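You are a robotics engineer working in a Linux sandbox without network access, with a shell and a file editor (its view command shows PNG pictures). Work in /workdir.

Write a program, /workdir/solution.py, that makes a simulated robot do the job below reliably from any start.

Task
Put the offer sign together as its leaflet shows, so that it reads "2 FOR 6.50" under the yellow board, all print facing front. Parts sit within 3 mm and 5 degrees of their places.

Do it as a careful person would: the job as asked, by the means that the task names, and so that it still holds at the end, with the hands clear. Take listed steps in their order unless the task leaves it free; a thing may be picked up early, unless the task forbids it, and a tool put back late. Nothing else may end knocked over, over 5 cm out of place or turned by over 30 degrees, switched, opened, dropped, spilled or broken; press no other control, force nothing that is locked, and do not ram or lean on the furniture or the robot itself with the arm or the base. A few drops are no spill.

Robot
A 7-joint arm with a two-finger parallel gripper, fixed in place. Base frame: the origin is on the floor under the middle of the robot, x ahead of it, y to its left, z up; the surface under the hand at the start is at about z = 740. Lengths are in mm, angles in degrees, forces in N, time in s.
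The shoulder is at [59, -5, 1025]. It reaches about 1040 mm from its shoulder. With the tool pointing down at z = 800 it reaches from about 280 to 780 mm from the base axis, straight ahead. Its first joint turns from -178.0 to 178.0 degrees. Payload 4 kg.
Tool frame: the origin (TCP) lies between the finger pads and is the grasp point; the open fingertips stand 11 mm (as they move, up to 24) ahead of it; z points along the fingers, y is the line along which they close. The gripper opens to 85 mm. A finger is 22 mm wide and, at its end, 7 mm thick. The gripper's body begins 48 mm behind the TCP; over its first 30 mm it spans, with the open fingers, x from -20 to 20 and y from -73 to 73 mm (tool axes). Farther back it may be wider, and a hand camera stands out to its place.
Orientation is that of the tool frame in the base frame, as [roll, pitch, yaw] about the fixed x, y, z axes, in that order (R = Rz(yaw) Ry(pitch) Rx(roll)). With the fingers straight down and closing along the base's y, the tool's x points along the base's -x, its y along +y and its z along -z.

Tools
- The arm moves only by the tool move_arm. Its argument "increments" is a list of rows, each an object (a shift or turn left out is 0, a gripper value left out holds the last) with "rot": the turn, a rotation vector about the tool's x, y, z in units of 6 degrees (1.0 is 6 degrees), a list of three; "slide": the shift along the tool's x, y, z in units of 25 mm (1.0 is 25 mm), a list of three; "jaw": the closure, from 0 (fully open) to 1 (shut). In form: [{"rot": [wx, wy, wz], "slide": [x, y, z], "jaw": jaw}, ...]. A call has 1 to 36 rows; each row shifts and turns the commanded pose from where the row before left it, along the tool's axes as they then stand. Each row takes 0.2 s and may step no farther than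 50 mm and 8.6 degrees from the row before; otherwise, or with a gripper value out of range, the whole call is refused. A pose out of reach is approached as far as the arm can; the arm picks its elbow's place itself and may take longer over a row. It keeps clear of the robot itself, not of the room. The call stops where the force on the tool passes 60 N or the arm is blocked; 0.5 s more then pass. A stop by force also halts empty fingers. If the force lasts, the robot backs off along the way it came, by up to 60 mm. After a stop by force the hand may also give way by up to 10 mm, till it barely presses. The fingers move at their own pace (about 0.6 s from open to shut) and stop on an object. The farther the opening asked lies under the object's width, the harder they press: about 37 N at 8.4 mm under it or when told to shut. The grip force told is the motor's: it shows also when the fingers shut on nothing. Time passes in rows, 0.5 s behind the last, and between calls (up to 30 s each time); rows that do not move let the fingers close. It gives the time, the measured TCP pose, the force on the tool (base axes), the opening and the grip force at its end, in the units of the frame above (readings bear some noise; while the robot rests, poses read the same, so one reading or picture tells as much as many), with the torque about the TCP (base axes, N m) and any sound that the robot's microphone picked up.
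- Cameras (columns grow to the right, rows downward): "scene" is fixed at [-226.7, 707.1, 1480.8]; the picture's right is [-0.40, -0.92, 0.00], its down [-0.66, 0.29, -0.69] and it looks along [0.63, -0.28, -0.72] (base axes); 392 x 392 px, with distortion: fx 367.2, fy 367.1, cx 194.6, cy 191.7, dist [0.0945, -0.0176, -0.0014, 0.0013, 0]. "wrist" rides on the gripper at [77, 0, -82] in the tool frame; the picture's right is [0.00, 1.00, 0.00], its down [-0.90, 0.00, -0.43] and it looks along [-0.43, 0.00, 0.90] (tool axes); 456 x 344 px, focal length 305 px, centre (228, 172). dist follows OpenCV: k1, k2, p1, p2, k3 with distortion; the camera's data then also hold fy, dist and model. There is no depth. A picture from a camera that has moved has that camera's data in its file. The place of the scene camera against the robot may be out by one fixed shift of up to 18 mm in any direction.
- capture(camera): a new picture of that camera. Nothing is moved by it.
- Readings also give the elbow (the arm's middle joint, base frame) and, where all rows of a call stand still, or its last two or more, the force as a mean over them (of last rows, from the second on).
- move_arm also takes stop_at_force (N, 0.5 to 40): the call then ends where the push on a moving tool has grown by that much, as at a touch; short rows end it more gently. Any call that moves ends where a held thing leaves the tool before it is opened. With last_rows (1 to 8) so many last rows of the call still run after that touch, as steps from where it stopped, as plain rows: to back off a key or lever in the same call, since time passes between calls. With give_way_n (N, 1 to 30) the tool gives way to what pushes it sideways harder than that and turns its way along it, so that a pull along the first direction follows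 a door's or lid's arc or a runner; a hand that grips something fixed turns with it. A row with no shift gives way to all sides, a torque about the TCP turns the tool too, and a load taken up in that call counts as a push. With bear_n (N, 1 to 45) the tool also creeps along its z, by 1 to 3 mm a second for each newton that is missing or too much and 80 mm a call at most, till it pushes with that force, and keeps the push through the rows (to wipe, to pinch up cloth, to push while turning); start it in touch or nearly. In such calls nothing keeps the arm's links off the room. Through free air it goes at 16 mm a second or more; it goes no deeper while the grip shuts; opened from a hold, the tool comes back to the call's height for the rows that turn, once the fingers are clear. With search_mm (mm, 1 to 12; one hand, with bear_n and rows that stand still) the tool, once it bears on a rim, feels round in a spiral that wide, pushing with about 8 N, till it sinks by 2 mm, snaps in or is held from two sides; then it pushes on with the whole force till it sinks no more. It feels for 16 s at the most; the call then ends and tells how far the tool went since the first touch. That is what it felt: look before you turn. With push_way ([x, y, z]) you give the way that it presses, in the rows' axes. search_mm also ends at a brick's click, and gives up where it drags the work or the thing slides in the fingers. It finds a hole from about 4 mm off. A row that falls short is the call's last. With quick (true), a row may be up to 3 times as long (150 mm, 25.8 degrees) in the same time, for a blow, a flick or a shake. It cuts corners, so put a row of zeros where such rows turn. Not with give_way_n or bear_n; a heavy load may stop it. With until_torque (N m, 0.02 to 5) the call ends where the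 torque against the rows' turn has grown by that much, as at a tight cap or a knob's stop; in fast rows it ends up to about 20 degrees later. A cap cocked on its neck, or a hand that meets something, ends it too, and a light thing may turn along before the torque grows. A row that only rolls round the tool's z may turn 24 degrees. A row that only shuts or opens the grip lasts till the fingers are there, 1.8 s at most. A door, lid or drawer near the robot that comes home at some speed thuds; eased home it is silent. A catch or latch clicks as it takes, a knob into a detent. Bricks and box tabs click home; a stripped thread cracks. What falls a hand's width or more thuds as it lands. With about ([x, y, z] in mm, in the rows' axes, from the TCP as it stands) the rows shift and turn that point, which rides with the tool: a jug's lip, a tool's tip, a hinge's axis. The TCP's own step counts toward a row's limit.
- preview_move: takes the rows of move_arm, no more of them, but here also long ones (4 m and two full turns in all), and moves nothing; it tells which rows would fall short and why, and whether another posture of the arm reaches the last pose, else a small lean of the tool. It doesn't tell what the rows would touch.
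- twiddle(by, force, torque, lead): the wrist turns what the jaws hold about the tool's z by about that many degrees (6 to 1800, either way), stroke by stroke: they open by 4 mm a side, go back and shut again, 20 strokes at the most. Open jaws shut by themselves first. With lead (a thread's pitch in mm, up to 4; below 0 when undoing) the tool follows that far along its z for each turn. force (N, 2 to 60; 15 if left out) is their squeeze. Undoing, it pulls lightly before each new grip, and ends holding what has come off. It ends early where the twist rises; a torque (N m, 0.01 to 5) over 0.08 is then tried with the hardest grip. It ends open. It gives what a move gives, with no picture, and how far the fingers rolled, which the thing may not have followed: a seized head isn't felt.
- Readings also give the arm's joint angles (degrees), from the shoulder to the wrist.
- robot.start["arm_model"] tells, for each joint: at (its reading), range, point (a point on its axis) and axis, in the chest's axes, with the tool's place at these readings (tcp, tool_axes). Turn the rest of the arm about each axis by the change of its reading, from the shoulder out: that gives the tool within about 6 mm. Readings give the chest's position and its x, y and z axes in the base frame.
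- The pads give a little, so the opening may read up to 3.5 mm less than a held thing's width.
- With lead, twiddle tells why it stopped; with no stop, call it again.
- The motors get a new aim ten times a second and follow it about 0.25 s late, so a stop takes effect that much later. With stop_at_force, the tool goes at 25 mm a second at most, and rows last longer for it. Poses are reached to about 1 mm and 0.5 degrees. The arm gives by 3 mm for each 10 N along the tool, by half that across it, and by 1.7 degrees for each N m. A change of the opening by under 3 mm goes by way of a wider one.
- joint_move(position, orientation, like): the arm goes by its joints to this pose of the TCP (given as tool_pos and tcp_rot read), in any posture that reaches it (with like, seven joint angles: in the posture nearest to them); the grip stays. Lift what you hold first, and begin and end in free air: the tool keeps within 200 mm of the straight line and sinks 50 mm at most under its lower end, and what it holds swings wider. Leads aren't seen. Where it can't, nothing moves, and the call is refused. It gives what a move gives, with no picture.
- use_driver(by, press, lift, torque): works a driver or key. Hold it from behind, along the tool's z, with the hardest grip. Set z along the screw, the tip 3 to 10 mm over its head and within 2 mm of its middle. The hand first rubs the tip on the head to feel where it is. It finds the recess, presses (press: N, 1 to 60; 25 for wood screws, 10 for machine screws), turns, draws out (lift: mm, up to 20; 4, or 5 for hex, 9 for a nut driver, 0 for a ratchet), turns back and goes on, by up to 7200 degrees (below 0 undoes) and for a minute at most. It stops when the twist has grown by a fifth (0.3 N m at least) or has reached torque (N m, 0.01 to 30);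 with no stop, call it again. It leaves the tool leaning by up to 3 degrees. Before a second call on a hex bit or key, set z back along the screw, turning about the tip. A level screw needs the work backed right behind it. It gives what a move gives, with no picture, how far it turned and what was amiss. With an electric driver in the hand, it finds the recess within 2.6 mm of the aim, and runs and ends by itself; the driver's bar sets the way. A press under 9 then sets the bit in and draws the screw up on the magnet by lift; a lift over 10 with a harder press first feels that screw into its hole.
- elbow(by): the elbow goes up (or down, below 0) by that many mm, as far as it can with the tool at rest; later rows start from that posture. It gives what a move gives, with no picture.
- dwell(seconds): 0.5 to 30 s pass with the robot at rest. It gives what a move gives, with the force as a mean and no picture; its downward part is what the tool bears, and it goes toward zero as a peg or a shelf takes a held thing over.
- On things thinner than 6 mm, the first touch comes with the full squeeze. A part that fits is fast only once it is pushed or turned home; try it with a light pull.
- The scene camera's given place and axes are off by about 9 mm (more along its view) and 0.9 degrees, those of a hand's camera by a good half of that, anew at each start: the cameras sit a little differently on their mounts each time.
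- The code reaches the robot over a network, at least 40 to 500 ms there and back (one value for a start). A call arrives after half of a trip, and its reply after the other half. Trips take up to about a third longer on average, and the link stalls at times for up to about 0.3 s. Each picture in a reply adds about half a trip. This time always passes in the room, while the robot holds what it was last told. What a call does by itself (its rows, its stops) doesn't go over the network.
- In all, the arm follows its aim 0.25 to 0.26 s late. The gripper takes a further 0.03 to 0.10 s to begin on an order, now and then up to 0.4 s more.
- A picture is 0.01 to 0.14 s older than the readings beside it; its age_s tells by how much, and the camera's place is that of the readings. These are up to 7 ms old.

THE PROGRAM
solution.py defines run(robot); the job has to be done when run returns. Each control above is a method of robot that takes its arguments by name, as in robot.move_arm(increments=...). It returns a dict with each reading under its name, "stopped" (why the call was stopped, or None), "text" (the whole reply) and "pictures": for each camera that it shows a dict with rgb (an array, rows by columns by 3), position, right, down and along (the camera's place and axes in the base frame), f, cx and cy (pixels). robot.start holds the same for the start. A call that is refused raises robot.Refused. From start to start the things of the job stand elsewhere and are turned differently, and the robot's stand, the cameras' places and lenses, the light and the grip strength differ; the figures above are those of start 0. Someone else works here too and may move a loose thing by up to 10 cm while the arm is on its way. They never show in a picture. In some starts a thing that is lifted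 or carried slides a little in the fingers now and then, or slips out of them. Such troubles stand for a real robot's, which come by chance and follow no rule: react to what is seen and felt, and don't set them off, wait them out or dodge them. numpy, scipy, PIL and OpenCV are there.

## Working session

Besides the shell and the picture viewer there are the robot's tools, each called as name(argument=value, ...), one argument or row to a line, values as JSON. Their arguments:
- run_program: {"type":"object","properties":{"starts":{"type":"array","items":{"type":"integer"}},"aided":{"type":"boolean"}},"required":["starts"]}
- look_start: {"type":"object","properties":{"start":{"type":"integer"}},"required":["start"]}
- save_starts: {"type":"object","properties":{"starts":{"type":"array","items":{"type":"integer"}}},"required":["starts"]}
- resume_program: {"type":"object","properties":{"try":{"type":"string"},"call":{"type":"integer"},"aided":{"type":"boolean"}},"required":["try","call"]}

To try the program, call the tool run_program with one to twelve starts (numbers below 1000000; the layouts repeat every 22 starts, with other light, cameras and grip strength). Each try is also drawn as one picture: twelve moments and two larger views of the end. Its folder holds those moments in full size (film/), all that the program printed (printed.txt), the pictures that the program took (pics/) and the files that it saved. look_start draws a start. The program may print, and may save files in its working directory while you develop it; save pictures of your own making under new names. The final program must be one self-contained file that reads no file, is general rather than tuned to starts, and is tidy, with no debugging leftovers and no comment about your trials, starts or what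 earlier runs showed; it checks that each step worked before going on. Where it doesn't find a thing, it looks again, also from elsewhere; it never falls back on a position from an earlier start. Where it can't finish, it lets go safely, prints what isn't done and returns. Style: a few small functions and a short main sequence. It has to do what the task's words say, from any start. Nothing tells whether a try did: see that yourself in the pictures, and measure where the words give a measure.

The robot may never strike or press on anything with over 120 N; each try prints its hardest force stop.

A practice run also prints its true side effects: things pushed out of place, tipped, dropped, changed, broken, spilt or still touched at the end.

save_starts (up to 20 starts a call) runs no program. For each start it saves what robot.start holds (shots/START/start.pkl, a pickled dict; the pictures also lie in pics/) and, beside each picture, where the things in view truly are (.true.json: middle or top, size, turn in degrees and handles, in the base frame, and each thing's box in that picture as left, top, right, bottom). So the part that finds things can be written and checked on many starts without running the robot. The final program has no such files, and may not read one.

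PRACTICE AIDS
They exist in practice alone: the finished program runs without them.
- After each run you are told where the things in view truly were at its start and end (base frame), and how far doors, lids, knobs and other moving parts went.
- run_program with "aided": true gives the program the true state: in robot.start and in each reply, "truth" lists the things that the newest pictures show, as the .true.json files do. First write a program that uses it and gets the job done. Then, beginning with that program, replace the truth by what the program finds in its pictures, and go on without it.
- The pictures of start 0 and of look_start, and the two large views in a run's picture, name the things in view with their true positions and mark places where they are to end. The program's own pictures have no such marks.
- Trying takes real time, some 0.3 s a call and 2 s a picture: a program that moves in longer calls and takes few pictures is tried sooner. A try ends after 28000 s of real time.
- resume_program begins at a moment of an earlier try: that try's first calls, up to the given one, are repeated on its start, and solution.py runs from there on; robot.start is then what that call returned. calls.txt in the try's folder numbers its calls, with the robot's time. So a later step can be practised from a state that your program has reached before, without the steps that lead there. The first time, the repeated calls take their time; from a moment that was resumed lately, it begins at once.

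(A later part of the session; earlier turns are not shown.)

run_program(
  starts=[296,297,298,299,301,302,303,304,306,307,311,322],
)

```text
start 296: the program ran to its end; ended at 840 s after 316 calls; force stops 0; side effects: none; picture: runs/029_start296/film.png
truly, at the start (base frame, mm): sign foot middle [286.0, 481.0, 771.0], turned -43.0 degrees; figure two block middle [371.0, 244.0, 765.0], turned 164.0 degrees; word block middle [153.0, 662.0, 765.0], turned -130.0 degrees; figure six block middle [489.0, 232.0, 765.0], turned 79.0 degrees; figure five block middle [156.0, 396.0, 765.0], turned -39.0 degrees; figure zero block middle [281.0, 659.0, 765.0], turned -156.0 degrees; end piece middle [249.0, 777.0, 765.0], turned -176.0 degrees; grooved post middle [532.0, 515.0, 798.0], turned -153.0 degrees; grooved post middle [556.0, 469.0, 798.0], turned -153.0 degrees; offer board middle [376.0, 524.0, 785.0], turned -40.0 degrees; figure eight block middle [122.0, 465.0, 765.0], turned -50.0 degrees; card holder middle [375.0, 523.0, 751.0], turned -40.0 degrees; figure three block middle [447.0, 316.0, 765.0], turned -40.0 degrees
truly, at the end (base frame, mm): sign foot middle [286.0, 481.0, 771.0], turned -43.0 degrees; figure two block middle [221.0, 541.0, 777.0], turned -43.0 degrees; word block middle [254.0, 509.0, 777.0], turned -43.0 degrees; figure six block middle [292.0, 475.0, 777.0], turned -43.0 degrees; figure five block middle [321.0, 448.0, 777.0], turned -43.0 degrees; figure zero block middle [346.0, 425.0, 777.0], turned -43.0 degrees; end piece middle [369.0, 404.0, 777.0], turned -43.0 degrees; grooved post middle [372.0, 401.0, 824.0], turned 137.0 degrees; grooved post middle [198.0, 561.0, 824.0],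 turned -43.0 degrees; offer board middle [285.0, 481.0, 853.0], turned -43.0 degrees; card holder middle [375.0, 523.0, 751.0], turned -40.0 degrees; sign leaflet middle [558.0, 722.0, 873.0], turned -43.0 degrees; figure eight block middle [122.0, 465.0, 765.0], turned -50.0 degrees
truly, parts that move: brown mailer left inner wall turns from 90 (shut) to 0 (open) degrees: 0 at the start, 0 to 0 on the way, 0 at the end; brown mailer left wall top turns from 90 (shut) to 0 (open) degrees: 0 at the start, 0 to 0 on the way, 0 at the end; brown mailer left back ear turns from 90 (shut) to 0 (open) degrees: 0 at the start, 0 to 0 on the way, 0 at the end; brown mailer left outer wall turns from 90 (shut) to 0 (open) degrees: -0 at the start, -0 to -0 on the way, -0 at the end

start 297: the program ran to its end; ended at 1355 s after 464 calls; force stops 0; side effects: none; picture: runs/029_start297/film.png
truly, at the start (base frame, mm): sign foot middle [233.0, 514.0, 771.0], turned -35.0 degrees; figure two block middle [232.0, 637.0, 765.0], turned 138.0 degrees; word block middle [137.0, 420.0, 765.0], turned -132.0 degrees; figure six block middle [254.0, 335.0, 765.0], turned -113.0 degrees; figure five block middle [162.0, 719.0, 765.0], turned -21.0 degrees; figure zero block middle [90.0, 667.0, 765.0], turned 154.0 degrees; end piece middle [38.0, 629.0, 765.0], turned 156.0 degrees; grooved post middle [464.0, 481.0, 798.0], turned -104.0 degrees; grooved post middle [514.0, 468.0, 798.0], turned -104.0 degrees; offer board middle [311.0, 665.0, 785.0], turned -45.0 degrees; figure eight block middle [87.0, 500.0, 765.0], turned -50.0 degrees; figure three block middle [412.0, 352.0, 765.0], turned -40.0 degrees; card holder middle [310.0, 664.0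, 751.0], turned -45.0 degrees; post holder middle [489.0, 474.0, 755.0], turned -14.0 degrees; sign leaflet middle [388.0, 824.0, 873.0], turned -49.0 degrees; pen carton middle [488.0, 170.0, 749.0], turned 44.0 degrees
truly, at the end (base frame, mm): sign foot middle [233.0, 514.0, 771.0], turned -35.0 degrees; figure two block middle [161.0, 565.0, 777.0], turned -35.0 degrees; word block middle [199.0, 539.0, 777.0], turned -35.0 degrees; figure six block middle [241.0, 509.0, 777.0], turned -35.0 degrees; figure five block middle [273.0, 487.0, 777.0], turned -35.0 degrees; figure zero block middle [300.0, 467.0, 777.0], turned -36.0 degrees; end piece middle [326.0, 449.0, 777.0], turned -36.0 degrees; grooved post middle [136.0, 583.0, 824.0], turned -35.0 degrees; grooved post middle [330.0, 446.0, 824.0], turned 145.0 degrees; offer board middle [233.0, 514.0, 853.0], turned -35.0 degrees; card holder middle [310.0, 664.0, 751.0], turned -45.0 degrees; figure eight block middle [87.0, 500.0, 765.0], turned -50.0 degrees; sign leaflet middle [388.0, 824.0, 873.0], turned -49.0 degrees
truly, parts that move: brown mailer left outer wall turns from 90 (shut) to 0 (open) degrees: -0 at the start, -0 to -0 on the way, -0 at the end; brown mailer left back ear turns from 90 (shut) to 0 (open) degrees: 0 at the start, 0 to 0 on the way, 0 at the end; brown mailer left wall top turns from 90 (shut) to 0 (open) degrees: 0 at the start, 0 to 0 on the way, 0 at the end; brown mailer left front ear turns from 90 (shut) to 0 (open) degrees: -0 at the start, -0 to -0 on the way, -0 at the end; brown mailer back wall turns from 90 (shut) to 0 (open) degrees: -0 at the start, -0 to -0 on the way, -0 at the end; brown mailer left inner wall turns from 90 (shut) to 0 (open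) degrees: 0 at the start, 0 to 0 on the way, 0 at the end; brown mailer left lid wing turns from 90 (shut) to 0 (open) degrees: 0 at the start, 0 to 0 on the way, 0 at the end

start 298: the program ran to its end; ended at 799 s after 313 calls; force stops 0; side effects: none; picture: runs/029_start298/film.png
truly, at the start (base frame, mm): sign foot middle [315.0, 533.0, 771.0], turned -46.0 degrees; figure two block middle [270.0, 414.0, 765.0], turned 79.0 degrees; word block middle [120.0, 688.0, 765.0], turned 140.0 degrees; figure six block middle [605.0, 388.0, 765.0], turned -132.0 degrees; figure five block middle [46.0, 678.0, 765.0], turned -21.0 degrees; figure zero block middle [73.0, 555.0, 765.0], turned 0.0 degrees; end piece middle [238.0, 698.0, 765.0], turned 51.0 degrees; grooved post middle [518.0, 489.0, 798.0], turned -142.0 degrees; grooved post middle [550.0, 448.0, 798.0], turned -142.0 degrees; offer board middle [384.0, 629.0, 785.0], turned -59.0 degrees; figure eight block middle [158.0, 500.0, 765.0], turned -50.0 degrees; card holder middle [383.0, 629.0, 751.0], turned -59.0 degrees; figure three block middle [483.0, 352.0, 765.0], turned -40.0 degrees; post holder middle [534.0, 468.0, 755.0], turned -52.0 degrees
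truly, at the end (base frame, mm): sign foot middle [315.0, 533.0, 771.0], turned -46.0 degrees; figure two block middle [254.0, 596.0, 777.0], turned -46.0 degrees; word block middle [287.0, 563.0, 777.0], turned -46.0 degrees; figure six block middle [322.0, 526.0, 777.0], turned -46.0 degrees; figure five block middle [349.0, 498.0, 777.0], turned -46.0 degrees; figure zero block middle [373.0, 474.0, 777.0], turned -46.0 degrees; end piece middle [394.0, 451.0, 777.0], turned -46.0 degrees; grooved post middle [233.0, 618.0, 824.0], turned -46.0 degrees; grooved post middle [398.0, 448.0, 824.0], turned 134.0 degrees; offer board middle [316.0, 533.0, 853.0], turned -46.0 degrees; card holder middle [383.0, 629.0, 751.0], turned -59.0 degrees; figure eight block middle [158.0, 500.0, 765.0], turned -50.0 degrees; sign leaflet middle [537.0, 743.0, 873.0], turned -51.0 degrees
truly, parts that move: brown mailer left inner wall turns from 90 (shut) to 0 (open) degrees: 0 at the start, 0 to 0 on the way, 0 at the end; brown mailer left wall top turns from 90 (shut) to 0 (open) degrees: 0 at the start, 0 to 0 on the way, 0 at the end; brown mailer left outer wall turns from 90 (shut) to 0 (open) degrees: -0 at the start, -0 to -0 on the way, -0 at the end; brown mailer left back ear turns from 90 (shut) to 0 (open) degrees: 0 at the start, 0 to 0 on the way, 0 at the end

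start 299: the program ran to its end; ended at 1372 s after 504 calls; force stops 0; side effects: none; picture: runs/029_start299/film.png
truly, at the start (base frame, mm): sign foot middle [237.0, 522.0, 771.0], turned -65.0 degrees; figure two block middle [325.0, 346.0, 765.0], turned -23.0 degrees; word block middle [222.0, 325.0, 765.0], turned 44.0 degrees; figure six block middle [444.0, 266.0, 765.0], turned 150.0 degrees; figure five block middle [118.0, 658.0, 765.0], turned -11.0 degrees; figure zero block middle [123.0, 829.0, 765.0], turned 126.0 degrees; end piece middle [59.0, 758.0, 765.0], turned -132.0 degrees; grooved post middle [477.0, 503.0, 798.0], turned -125.0 degrees; grooved post middle [520.0, 473.0, 798.0], turned -125.0 degrees; offer board middle [301.0, 653.0, 785.0], turned -42.0 degrees; figure three block middle [412.0, 352.0, 765.0], turned -40.0 degrees; pen carton middle [488.0, 170.0, 749.0], turned 44.0 degrees; index tab carton middle [601.0, 276.0, 749.0], turned 49.0 degrees; post holder middle [498.0, 488.0, 755.0], turned -35.0 degrees; brown mailer left inner wall middle [583.0, 118.0, 741.0], turned to 0.0 degrees (shut 90.0, open 0.0); brown mailer left wall top middle [606.0, 94.0, 741.0], turned to 0.0 degrees (shut 90.0, open 0.0)
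truly, at the end (base frame, mm): sign foot middle [237.0, 522.0, 771.0], turned -65.0 degrees; figure two block middle [199.0, 602.0, 777.0], turned -65.0 degrees; word block middle [219.0, 560.0, 777.0], turned -65.0 degrees; figure six block middle [241.0, 514.0, 777.0], turned -65.0 degrees; figure five block middle [257.0, 478.0, 777.0], turned -65.0 degrees; figure zero block middle [271.0, 447.0, 777.0], turned -65.0 degrees; end piece middle [285.0, 419.0, 777.0], turned -65.0 degrees; grooved post middle [186.0, 629.0, 824.0], turned -65.0 degrees; grooved post middle [287.0, 415.0, 824.0], turned 115.0 degrees; offer board middle [236.0, 522.0, 853.0], turned -65.0 degrees; card holder middle [302.0, 654.0, 751.0], turned -41.0 degrees; figure eight block middle [87.0, 500.0, 765.0], turned -50.0 degrees; sign leaflet middle [506.0, 726.0, 873.0], turned -46.0 degrees
truly, parts that move: brown mailer left inner wall turns from 90 (shut) to 0 (open) degrees: 0 at the start, 0 to 0 on the way, 0 at the end; brown mailer left wall top turns from 90 (shut) to 0 (open) degrees: 0 at the start, 0 to 0 on the way, 0 at the end; brown mailer left back ear turns from 90 (shut) to 0 (open) degrees: 0 at the start, 0 to 0 on the way, 0 at the end; brown mailer left outer wall turns from 90 (shut) to 0 (open) degrees: -0 at the start, -0 to -0 on the way, -0 at the end; brown mailer left lid wing turns from 90 (shut) to 0 (open) degrees: 0 at the start, 0 to 0 on the way, 0 at the end

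start 301: the program ran to its end; ended at 856 s after 343 calls; force stops 0; side effects: none; picture: runs/029_start301/film.png
truly, at the start (base frame, mm): sign foot middle [257.0, 534.0, 771.0], turned 134.0 degrees; figure two block middle [374.0, 325.0, 765.0], turned 60.0 degrees; word block middle [432.0, 230.0, 765.0], turned 171.0 degrees; figure six block middle [349.0, 582.0, 765.0], turned -24.0 degrees; figure five block middle [229.0, 794.0, 765.0], turned 126.0 degrees; figure zero block middle [-2.0, 635.0, 765.0], turned 63.0 degrees; end piece middle [286.0, 673.0, 765.0], turned -174.0 degrees; grooved post middle [462.0, 492.0, 798.0], turned -160.0 degrees; grooved post middle [479.0, 443.0, 798.0], turned -160.0 degrees; offer board middle [393.0, 666.0, 785.0], turned -42.0 degrees; pen carton middle [523.0, 205.0, 749.0], turned 44.0 degrees; brown mailer left inner wall middle [618.0, 153.0, 741.0], turned to 0.0 degrees (shut 90.0, open 0.0); brown mailer left front ear middle [614.0, 40.0, 741.0], turned to -0.0 degrees (shut 90.0, open 0.0); brown mailer left wall top middle [642.0, 130.0, 741.0], turned to 0.0 degrees (shut 90.0, open 0.0); figure three block middle [447.0, 387.0, 765.0], turned -40.0 degrees; brown mailer left outer wall middle [666.0, 106.0, 741.0], turned to -0.0 degrees (shut 90.0, open 0.0)
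truly, at the end (base frame, mm): sign foot middle [257.0, 534.0, 771.0], turned 134.0 degrees; figure two block middle [318.0, 471.0, 777.0], turned 133.0 degrees; word block middle [286.0, 504.0, 777.0], turned 134.0 degrees; figure six block middle [251.0, 542.0, 777.0], turned 134.0 degrees; figure five block middle [223.0, 571.0, 777.0], turned 133.0 degrees; figure zero block middle [200.0, 596.0, 777.0], turned 134.0 degrees; end piece middle [178.0, 618.0, 777.0], turned 134.0 degrees; grooved post middle [340.0, 449.0, 824.0], turned 134.0 degrees; grooved post middle [175.0, 622.0, 824.0], turned -46.0 degrees; offer board middle [259.0, 534.0, 853.0], turned 134.0 degrees; figure eight block middle [122.0, 536.0, 765.0], turned -50.0 degrees; card holder middle [403.0, 679.0, 751.0], turned -42.0 degrees
truly, parts that move: brown mailer left inner wall turns from 90 (shut) to 0 (open) degrees: 0 at the start, 0 to 0 on the way, 0 at the end; brown mailer left front ear turns from 90 (shut) to 0 (open) degrees: -0 at the start, -0 to -0 on the way, -0 at the end; brown mailer left wall top turns from 90 (shut) to 0 (open) degrees: 0 at the start, 0 to 0 on the way, 0 at the end; brown mailer left outer wall turns from 90 (shut) to 0 (open) degrees: -0 at the start, -0 to -0 on the way, -0 at the end; brown mailer left back ear turns from 90 (shut) to 0 (open) degrees: 0 at the start, 0 to 0 on the way, 0 at the end

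start 302: the program ran to its end; ended at 924 s after 348 calls; force stops 0; side effects: none; picture: runs/029_start302/film.png
truly, at the start (base frame, mm): sign foot middle [259.0, -507.0, 771.0], turned -139.0 degrees; figure two block middle [69.0, -536.0, 765.0], turned 44.0 degrees; word block middle [21.0, -634.0, 765.0], turned 145.0 degrees; figure six block middle [-103.0, -667.0, 765.0], turned -117.0 degrees; figure five block middle [480.0, -462.0, 765.0], turned 129.0 degrees; figure zero block middle [552.0, -415.0, 765.0], turned 102.0 degrees; end piece middle [156.0, -488.0, 765.0], turned 112.0 degrees; grooved post middle [193.0, -718.0, 798.0], turned 107.0 degrees; grooved post middle [143.0, -734.0, 798.0], turned 107.0 degrees; offer board middle [344.0, -593.0, 785.0], turned -120.0 degrees; figure eight block middle [218.0, -370.0, 765.0], turned -140.0 degrees; card holder middle [343.0, -593.0, 751.0], turned -120.0 degrees; figure three block middle [69.0, -695.0, 765.0], turned -130.0 degrees; post holder middle [168.0, -726.0, 755.0], turned -163.0 degrees
truly, at the end (base frame, mm): sign foot middle [259.0, -507.0, 771.0], turned -139.0 degrees; figure two block middle [326.0, -449.0, 777.0], turned -139.0 degrees; word block middle [291.0, -480.0, 777.0], turned -139.0 degrees; figure six block middle [253.0, -513.0, 777.0], turned -139.0 degrees; figure five block middle [224.0, -539.0, 777.0], turned -138.0 degrees; figure zero block middle [198.0, -562.0, 777.0], turned -139.0 degrees; end piece middle [175.0, -583.0, 777.0], turned -139.0 degrees; grooved post middle [171.0, -586.0, 824.0], turned 42.0 degrees; grooved post middle [348.0, -429.0, 824.0], turned -139.0 degrees; offer board middle [260.0, -507.0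, 853.0], turned -138.0 degrees; card holder middle [345.0, -594.0, 751.0], turned -120.0 degrees; sign leaflet middle [482.0, -713.0, 873.0], turned -136.0 degrees; figure eight block middle [218.0, -370.0, 765.0], turned -140.0 degrees; post holder middle [168.0, -726.0, 755.0], turned -163.0 degrees
truly, parts that move: brown mailer left inner wall turns from 90 (shut) to 0 (open) degrees: 0 at the start, 0 to 0 on the way, 0 at the end; brown mailer left wall top turns from 90 (shut) to 0 (open) degrees: 0 at the start, 0 to 0 on the way, 0 at the end; brown mailer left outer wall turns from 90 (shut) to 0 (open) degrees: -0 at the start, -0 to -0 on the way, -0 at the end

start 303: the program ran to its end; ended at 1085 s after 386 calls; force stops 0; side effects: none; picture: runs/029_start303/film.png
truly, at the start (base frame, mm): sign foot middle [332.0, 463.0, 771.0], turned -41.0 degrees; figure two block middle [211.0, 435.0, 765.0], turned 82.0 degrees; word block middle [9.0, 541.0, 765.0], turned -125.0 degrees; figure six block middle [327.0, 263.0, 765.0], turned 48.0 degrees; figure five block middle [173.0, 678.0, 765.0], turned 16.0 degrees; figure zero block middle [95.0, 604.0, 765.0], turned -61.0 degrees; end piece middle [263.0, 738.0, 765.0], turned -2.0 degrees; grooved post middle [507.0, 469.0, 798.0], turned -154.0 degrees; grooved post middle [530.0, 423.0, 798.0], turned -154.0 degrees; offer board middle [371.0, 616.0, 785.0], turned -46.0 degrees; figure eight block middle [122.0, 465.0, 765.0], turned -50.0 degrees
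truly, at the end (base frame, mm): sign foot middle [332.0, 463.0, 771.0], turned -41.0 degrees; figure two block middle [266.0, 522.0, 777.0], turned -41.0 degrees; word block middle [301.0, 491.0, 777.0], turned -41.0 degrees; figure six block middle [340.0, 457.0, 777.0], turned -41.0 degrees; figure five block middle [370.0, 431.0, 777.0], turned -41.0 degrees; figure zero block middle [396.0, 408.0, 777.0], turned -41.0 degrees; end piece middle [419.0, 388.0, 777.0], turned -41.0 degrees; grooved post middle [243.0, 542.0, 824.0], turned -41.0 degrees; grooved post middle [422.0, 385.0, 824.0], turned 138.0 degrees; offer board middle [332.0, 464.0, 853.0], turned -41.0 degrees; card holder middle [370.0, 615.0, 751.0], turned -47.0 degrees; post holder middle [518.0, 447.0, 755.0], turned -65.0 degrees; sign leaflet middle [627.0, 655.0, 873.0], turned -45.0 degrees; figure three block middle [447.0, 316.0, 765.0], turned -40.0 degrees
truly, parts that move: brown mailer left inner wall turns from 90 (shut) to 0 (open) degrees: 0 at the start, 0 to 0 on the way, 0 at the end; brown mailer left wall top turns from 90 (shut) to 0 (open) degrees: 0 at the start, 0 to 0 on the way, 0 at the end; brown mailer left back ear turns from 90 (shut) to 0 (open) degrees: 0 at the start, 0 to 0 on the way, 0 at the end; brown mailer left outer wall turns from 90 (shut) to 0 (open) degrees: -0 at the start, -0 to -0 on the way, -0 at the end

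start 304: the program ran to its end; ended at 964 s after 337 calls; force stops 0; side effects: none; picture: runs/029_start304/film.png
truly, at the start (base frame, mm): sign foot middle [298.0, 526.0, 771.0], turned -46.0 degrees; figure two block middle [348.0, 331.0, 765.0], turned 12.0 degrees; word block middle [190.0, 358.0, 765.0], turned -111.0 degrees; figure six block middle [235.0, 427.0, 765.0], turned 139.0 degrees; figure five block middle [-2.0, 569.0, 765.0], turned -125.0 degrees; figure zero block middle [330.0, 741.0, 765.0], turned -148.0 degrees; end piece middle [210.0, 699.0, 765.0], turned 5.0 degrees; grooved post middle [532.0, 481.0, 798.0], turned -159.0 degrees; grooved post middle [551.0, 432.0, 798.0], turned -159.0 degrees; offer board middle [372.0, 584.0, 785.0], turned -45.0 degrees; figure three block middle [447.0, 316.0, 765.0], turned -40.0 degrees; figure eight block middle [122.0, 465.0, 765.0], turned -50.0 degrees; card holder middle [371.0, 583.0, 751.0], turned -45.0 degrees; post holder middle [541.0, 456.0, 755.0], turned -69.0 degrees; pen carton middle [523.0, 134.0, 749.0], turned 44.0 degrees
truly, at the end (base frame, mm): sign foot middle [298.0, 526.0, 771.0], turned -46.0 degrees; figure two block middle [237.0, 590.0, 777.0], turned -46.0 degrees; word block middle [270.0, 557.0, 777.0], turned -46.0 degrees; figure six block middle [305.0, 519.0, 777.0], turned -46.0 degrees; figure five block middle [332.0, 491.0, 777.0], turned -47.0 degrees; figure zero block middle [356.0, 466.0, 777.0], turned -46.0 degrees; end piece middle [378.0, 443.0, 777.0], turned -46.0 degrees; grooved post middle [381.0, 440.0, 824.0], turned 134.0 degrees; grooved post middle [216.0, 612.0, 824.0], turned -46.0 degrees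; offer board middle [298.0, 526.0, 853.0], turned -46.0 degrees; card holder middle [372.0, 584.0, 751.0], turned -45.0 degrees; sign leaflet middle [521.0, 757.0, 873.0], turned -43.0 degrees; figure eight block middle [122.0, 465.0, 765.0], turned -50.0 degrees
truly, parts that move: brown mailer left inner wall turns from 90 (shut) to 0 (open) degrees: 0 at the start, 0 to 0 on the way, 0 at the end; brown mailer left wall top turns from 90 (shut) to 0 (open) degrees: 0 at the start, 0 to 0 on the way, 0 at the end; brown mailer left back ear turns from 90 (shut) to 0 (open) degrees: 0 at the start, 0 to 0 on the way, 0 at the end; brown mailer left outer wall turns from 90 (shut) to 0 (open) degrees: -0 at the start, -0 to -0 on the way, -0 at the end

start 306: the program ran to its end; ended at 909 s after 360 calls; force stops 0; side effects: none; picture: runs/029_start306/film.png
truly, at the start (base frame, mm): sign foot middle [280.0, 463.0, 771.0], turned -44.0 degrees; figure two block middle [174.0, 308.0, 765.0], turned 161.0 degrees; word block middle [383.0, 113.0, 765.0], turned -10.0 degrees; figure six block middle [590.0, 425.0, 765.0], turned 118.0 degrees; figure five block middle [61.0, 504.0, 765.0], turned -135.0 degrees; figure zero block middle [126.0, 656.0, 765.0], turned 27.0 degrees; end piece middle [261.0, 366.0, 765.0], turned -166.0 degrees; grooved post middle [462.0, 313.0, 798.0], turned -107.0 degrees; grooved post middle [512.0, 298.0, 798.0], turned -107.0 degrees; offer board middle [390.0, 488.0, 785.0], turned -52.0 degrees; figure eight block middle [122.0, 394.0, 765.0], turned -50.0 degrees; card holder middle [389.0, 488.0, 751.0], turned -52.0 degrees
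truly, at the end (base frame, mm): sign foot middle [280.0, 462.0, 771.0], turned -44.0 degrees; figure two block middle [217.0, 524.0, 777.0], turned -45.0 degrees; word block middle [250.0, 492.0, 777.0], turned -44.0 degrees; figure six block middle [287.0, 456.0, 777.0], turned -44.0 degrees; figure five block middle [315.0, 428.0, 777.0], turned -44.0 degrees; figure zero block middle [339.0, 404.0, 777.0], turned -44.0 degrees; end piece middle [361.0, 383.0, 777.0], turned -44.0 degrees; grooved post middle [195.0, 546.0, 824.0], turned -44.0 degrees; grooved post middle [365.0, 379.0, 824.0], turned 136.0 degrees; offer board middle [281.0, 462.0, 853.0], turned -45.0 degrees; sign leaflet middle [442.0, 690.0, 873.0], turned -51.0 degrees; card holder middle [390.0, 488.0, 751.0], turned -52.0 degrees
truly, parts that move: brown mailer left inner wall turns from 90 (shut) to 0 (open) degrees: 0 at the start, 0 to 0 on the way, 0 at the end; brown mailer left back ear turns from 90 (shut) to 0 (open) degrees: 0 at the start, 0 to 0 on the way, 0 at the end

start 307: the program ran to its end; ended at 880 s after 309 calls; force stops 0; side effects: none; picture: runs/029_start307/film.png
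truly, at the start (base frame, mm): sign foot middle [336.0, 561.0, 771.0], turned -42.0 degrees; figure two block middle [272.0, 402.0, 765.0], turned -123.0 degrees; word block middle [60.0, 603.0, 765.0], turned -102.0 degrees; figure six block middle [241.0, 482.0, 765.0], turned 123.0 degrees; figure five block middle [239.0, 765.0, 765.0], turned 132.0 degrees; figure zero block middle [95.0, 678.0, 765.0], turned -180.0 degrees; end piece middle [150.0, 598.0, 765.0], turned 115.0 degrees; grooved post middle [487.0, 426.0, 798.0], turned -128.0 degrees; grooved post middle [528.0, 394.0, 798.0], turned -128.0 degrees; offer board middle [410.0, 643.0, 785.0], turned -48.0 degrees; figure eight block middle [158.0, 500.0, 765.0], turned -50.0 degrees; figure three block middle [483.0, 352.0, 765.0], turned -40.0 degrees; card holder middle [409.0, 642.0, 751.0], turned -48.0 degrees; post holder middle [507.0, 410.0, 755.0], turned -38.0 degrees
truly, at the end (base frame, mm): sign foot middle [336.0, 562.0, 771.0], turned -42.0 degrees; figure two block middle [270.0, 621.0, 777.0], turned -42.0 degrees; word block middle [305.0, 590.0, 777.0], turned -43.0 degrees; figure six block middle [342.0, 556.0, 777.0], turned -42.0 degrees; figure five block middle [372.0, 529.0, 777.0], turned -43.0 degrees; figure zero block middle [397.0, 506.0, 777.0], turned -42.0 degrees; end piece middle [421.0, 485.0, 777.0], turned -43.0 degrees; grooved post middle [424.0, 481.0, 824.0], turned 137.0 degrees; grooved post middle [248.0, 642.0, 824.0], turned -42.0 degrees; offer board middle [336.0, 561.0, 853.0], turned -43.0 degrees; card holder middle [410.0, 644.0, 751.0], turned -49.0 degrees; figure eight block middle [158.0, 500.0, 765.0], turned -50.0 degrees
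truly, parts that move: brown mailer left inner wall turns from 90 (shut) to 0 (open) degrees: 0 at the start, 0 to 0 on the way, 0 at the end; brown mailer left wall top turns from 90 (shut) to 0 (open) degrees: 0 at the start, 0 to 0 on the way, 0 at the end; brown mailer left outer wall turns from 90 (shut) to 0 (open) degrees: -0 at the start, -0 to -0 on the way, -0 at the end; brown mailer left back ear turns from 90 (shut) to 0 (open) degrees: 0 at the start, 0 to 0 on the way, 0 at the end; brown mailer left lid wing turns from 90 (shut) to 0 (open) degrees: 0 at the start, 0 to 0 on the way, 0 at the end

start 311: the program ran to its end; ended at 835 s after 330 calls; force stops 0; side effects: none; picture: runs/029_start311/film.png
truly, at the start (base frame, mm): sign foot middle [425.0, 430.0, 771.0], turned -47.0 degrees; figure two block middle [192.0, 613.0, 765.0], turned -27.0 degrees; word block middle [275.0, 682.0, 765.0], turned -108.0 degrees; figure six block middle [463.0, 262.0, 765.0], turned -119.0 degrees; figure five block middle [276.0, 552.0, 765.0], turned -135.0 degrees; figure zero block middle [202.0, 534.0, 765.0], turned 67.0 degrees; end piece middle [393.0, 654.0, 765.0], turned -136.0 degrees; grooved post middle [649.0, 400.0, 798.0], turned -133.0 degrees; grooved post middle [687.0, 364.0, 798.0], turned -133.0 degrees; offer board middle [491.0, 530.0, 785.0], turned -66.0 degrees; figure eight block middle [264.0, 465.0, 765.0], turned -50.0 degrees; card holder middle [490.0, 530.0, 751.0], turned -66.0 degrees; figure three block middle [589.0, 316.0, 765.0], turned -40.0 degrees
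truly, at the end (base frame, mm): sign foot middle [424.0, 430.0, 771.0], turned -47.0 degrees; figure two block middle [364.0, 495.0, 777.0], turned -46.0 degrees; word block middle [396.0, 461.0, 777.0], turned -47.0 degrees; figure six block middle [431.0, 423.0, 777.0], turned -47.0 degrees; figure five block middle [458.0, 394.0, 777.0], turned -47.0 degrees; figure zero block middle [481.0, 369.0, 777.0], turned -47.0 degrees; end piece middle [502.0, 346.0, 777.0], turned -47.0 degrees; grooved post middle [343.0, 517.0, 824.0], turned -47.0 degrees; grooved post middle [505.0, 343.0, 824.0], turned 133.0 degrees; offer board middle [425.0, 430.0, 853.0], turned -47.0 degrees; card holder middle [492.0, 531.0, 751.0], turned -66.0 degrees; figure eight block middle [264.0, 465.0, 765.0], turned -50.0 degrees; figure three block middle [589.0, 316.0, 765.0], turned -40.0 degrees
truly, parts that move: brown mailer left inner wall turns from 90 (shut) to 0 (open) degrees: 0 at the start, 0 to 0 on the way, 0 at the end; brown mailer left wall top turns from 90 (shut) to 0 (open) degrees: 0 at the start, 0 to 0 on the way, 0 at the end; brown mailer left front ear turns from 90 (shut) to 0 (open) degrees: -0 at the start, -0 to -0 on the way, -0 at the end; brown mailer left outer wall turns from 90 (shut) to 0 (open) degrees: -0 at the start, -0 to -0 on the way, -0 at the end

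start 322: the program ran to its end; ended at 865 s after 351 calls; force stops 0; side effects: none; picture: runs/029_start322/film.png
truly, at the start (base frame, mm): sign foot middle [243.0, 586.0, 771.0], turned 126.0 degrees; figure two block middle [451.0, 306.0, 765.0], turned -116.0 degrees; word block middle [236.0, 421.0, 765.0], turned 22.0 degrees; figure six block middle [341.0, 325.0, 765.0], turned -34.0 degrees; figure five block middle [18.0, 660.0, 765.0], turned 113.0 degrees; figure zero block middle [83.0, 697.0, 765.0], turned 148.0 degrees; end piece middle [209.0, 821.0, 765.0], turned 32.0 degrees; grooved post middle [473.0, 499.0, 798.0], turned -111.0 degrees; grooved post middle [521.0, 480.0, 798.0], turned -111.0 degrees; offer board middle [381.0, 683.0, 785.0], turned -56.0 degrees; figure eight block middle [122.0, 536.0, 765.0], turned -50.0 degrees; figure three block middle [447.0, 387.0, 765.0], turned -40.0 degrees; card holder middle [380.0, 683.0, 751.0], turned -56.0 degrees; post holder middle [497.0, 490.0, 755.0], turned -21.0 degrees
truly, at the end (base frame, mm): sign foot middle [243.0, 586.0, 771.0], turned 126.0 degrees; figure two block middle [295.0, 515.0, 777.0], turned 126.0 degrees; word block middle [268.0, 552.0, 777.0], turned 126.0 degrees; figure six block middle [237.0, 594.0, 777.0], turned 127.0 degrees; figure five block middle [214.0, 625.0, 777.0], turned 126.0 degrees; figure zero block middle [194.0, 653.0, 777.0], turned 126.0 degrees; end piece middle [175.0, 678.0, 777.0], turned 126.0 degrees; grooved post middle [314.0, 490.0, 824.0], turned 126.0 degrees; grooved post middle [173.0, 682.0, 824.0], turned -54.0 degrees; offer board middle [244.0, 586.0, 853.0], turned 126.0 degrees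; figure eight block middle [122.0, 536.0, 765.0], turned -50.0 degrees; card holder middle [381.0, 684.0, 751.0], turned -56.0 degrees
truly, parts that move: brown mailer left inner wall turns from 90 (shut) to 0 (open) degrees: 0 at the start, 0 to 0 on the way, 0 at the end; brown mailer left wall top turns from 90 (shut) to 0 (open) degrees: 0 at the start, 0 to 0 on the way, 0 at the end; brown mailer left back ear turns from 90 (shut) to 0 (open) degrees: 0 at the start, 0 to 0 on the way, 0 at the end; brown mailer left outer wall turns from 90 (shut) to 0 (open) degrees: -0 at the start, -0 to -0 on the way, -0 at the end
```

```bash
cd /workdir && ls && ls runs | tail -30 && grep -n TROUBLE runs/029_*/log.txt | head -40; cat build.sh
```

```text
bak
build.sh
dev
pics
runs
shots
solution.py
src
start0
027_start280
027_start281
027_start282
027_start283
027_start284
027_start285
028_start286
028_start287
028_start288
028_start289
028_start290
028_start291
028_start292
028_start293
028_start294
028_start295
028_start300
028_start305
029_start296
029_start297
029_start298
029_start299
029_start301
029_start302
029_start303
029_start304
029_start306
029_start307
029_start311
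029_start322
runs/029_start297/log.txt:226:TROUBLE the arm stopped on its way (stopped in row 11: the held thing left the tool; the commanded pose is now the measured one) call 230
runs/029_start297/log.txt:261:TROUBLE the arm stopped on its way (stopped in row 11: the held thing left the tool; the commanded pose is now the measured one) call 276
runs/029_start299/log.txt:208:TROUBLE the arm stopped on its way (stopped in row 23: the held thing left the tool; the commanded pose is now the measured one) call 212
runs/029_start299/log.txt:321:TROUBLE the arm stopped on its way (stopped in row 5: the held thing left the tool; the commanded pose is now the measured one) call 335
runs/029_start299/log.txt:346:TROUBLE there is no room to put the post down call 370
runs/029_start301/log.txt:157:TROUBLE the block is not where it was call 167
runs/029_start302/log.txt:56:TROUBLE the arm stopped on its way (stopped in row 13: the held thing left the tool; the commanded pose is now the measured one) call 69
runs/029_start303/log.txt:216:TROUBLE the arm stopped on its way (stopped in row 9: the held thing left the tool; the commanded pose is now the measured one) call 225
#!/bin/bash
cd /workdir; cat src/[0-9]_*.py > solution.py
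[ "$1" = final ] || { cat dev/dbg.py >> solution.py; echo "$1" >> solution.py; }
python3 -c "import solution" && wc -l solution.py
```

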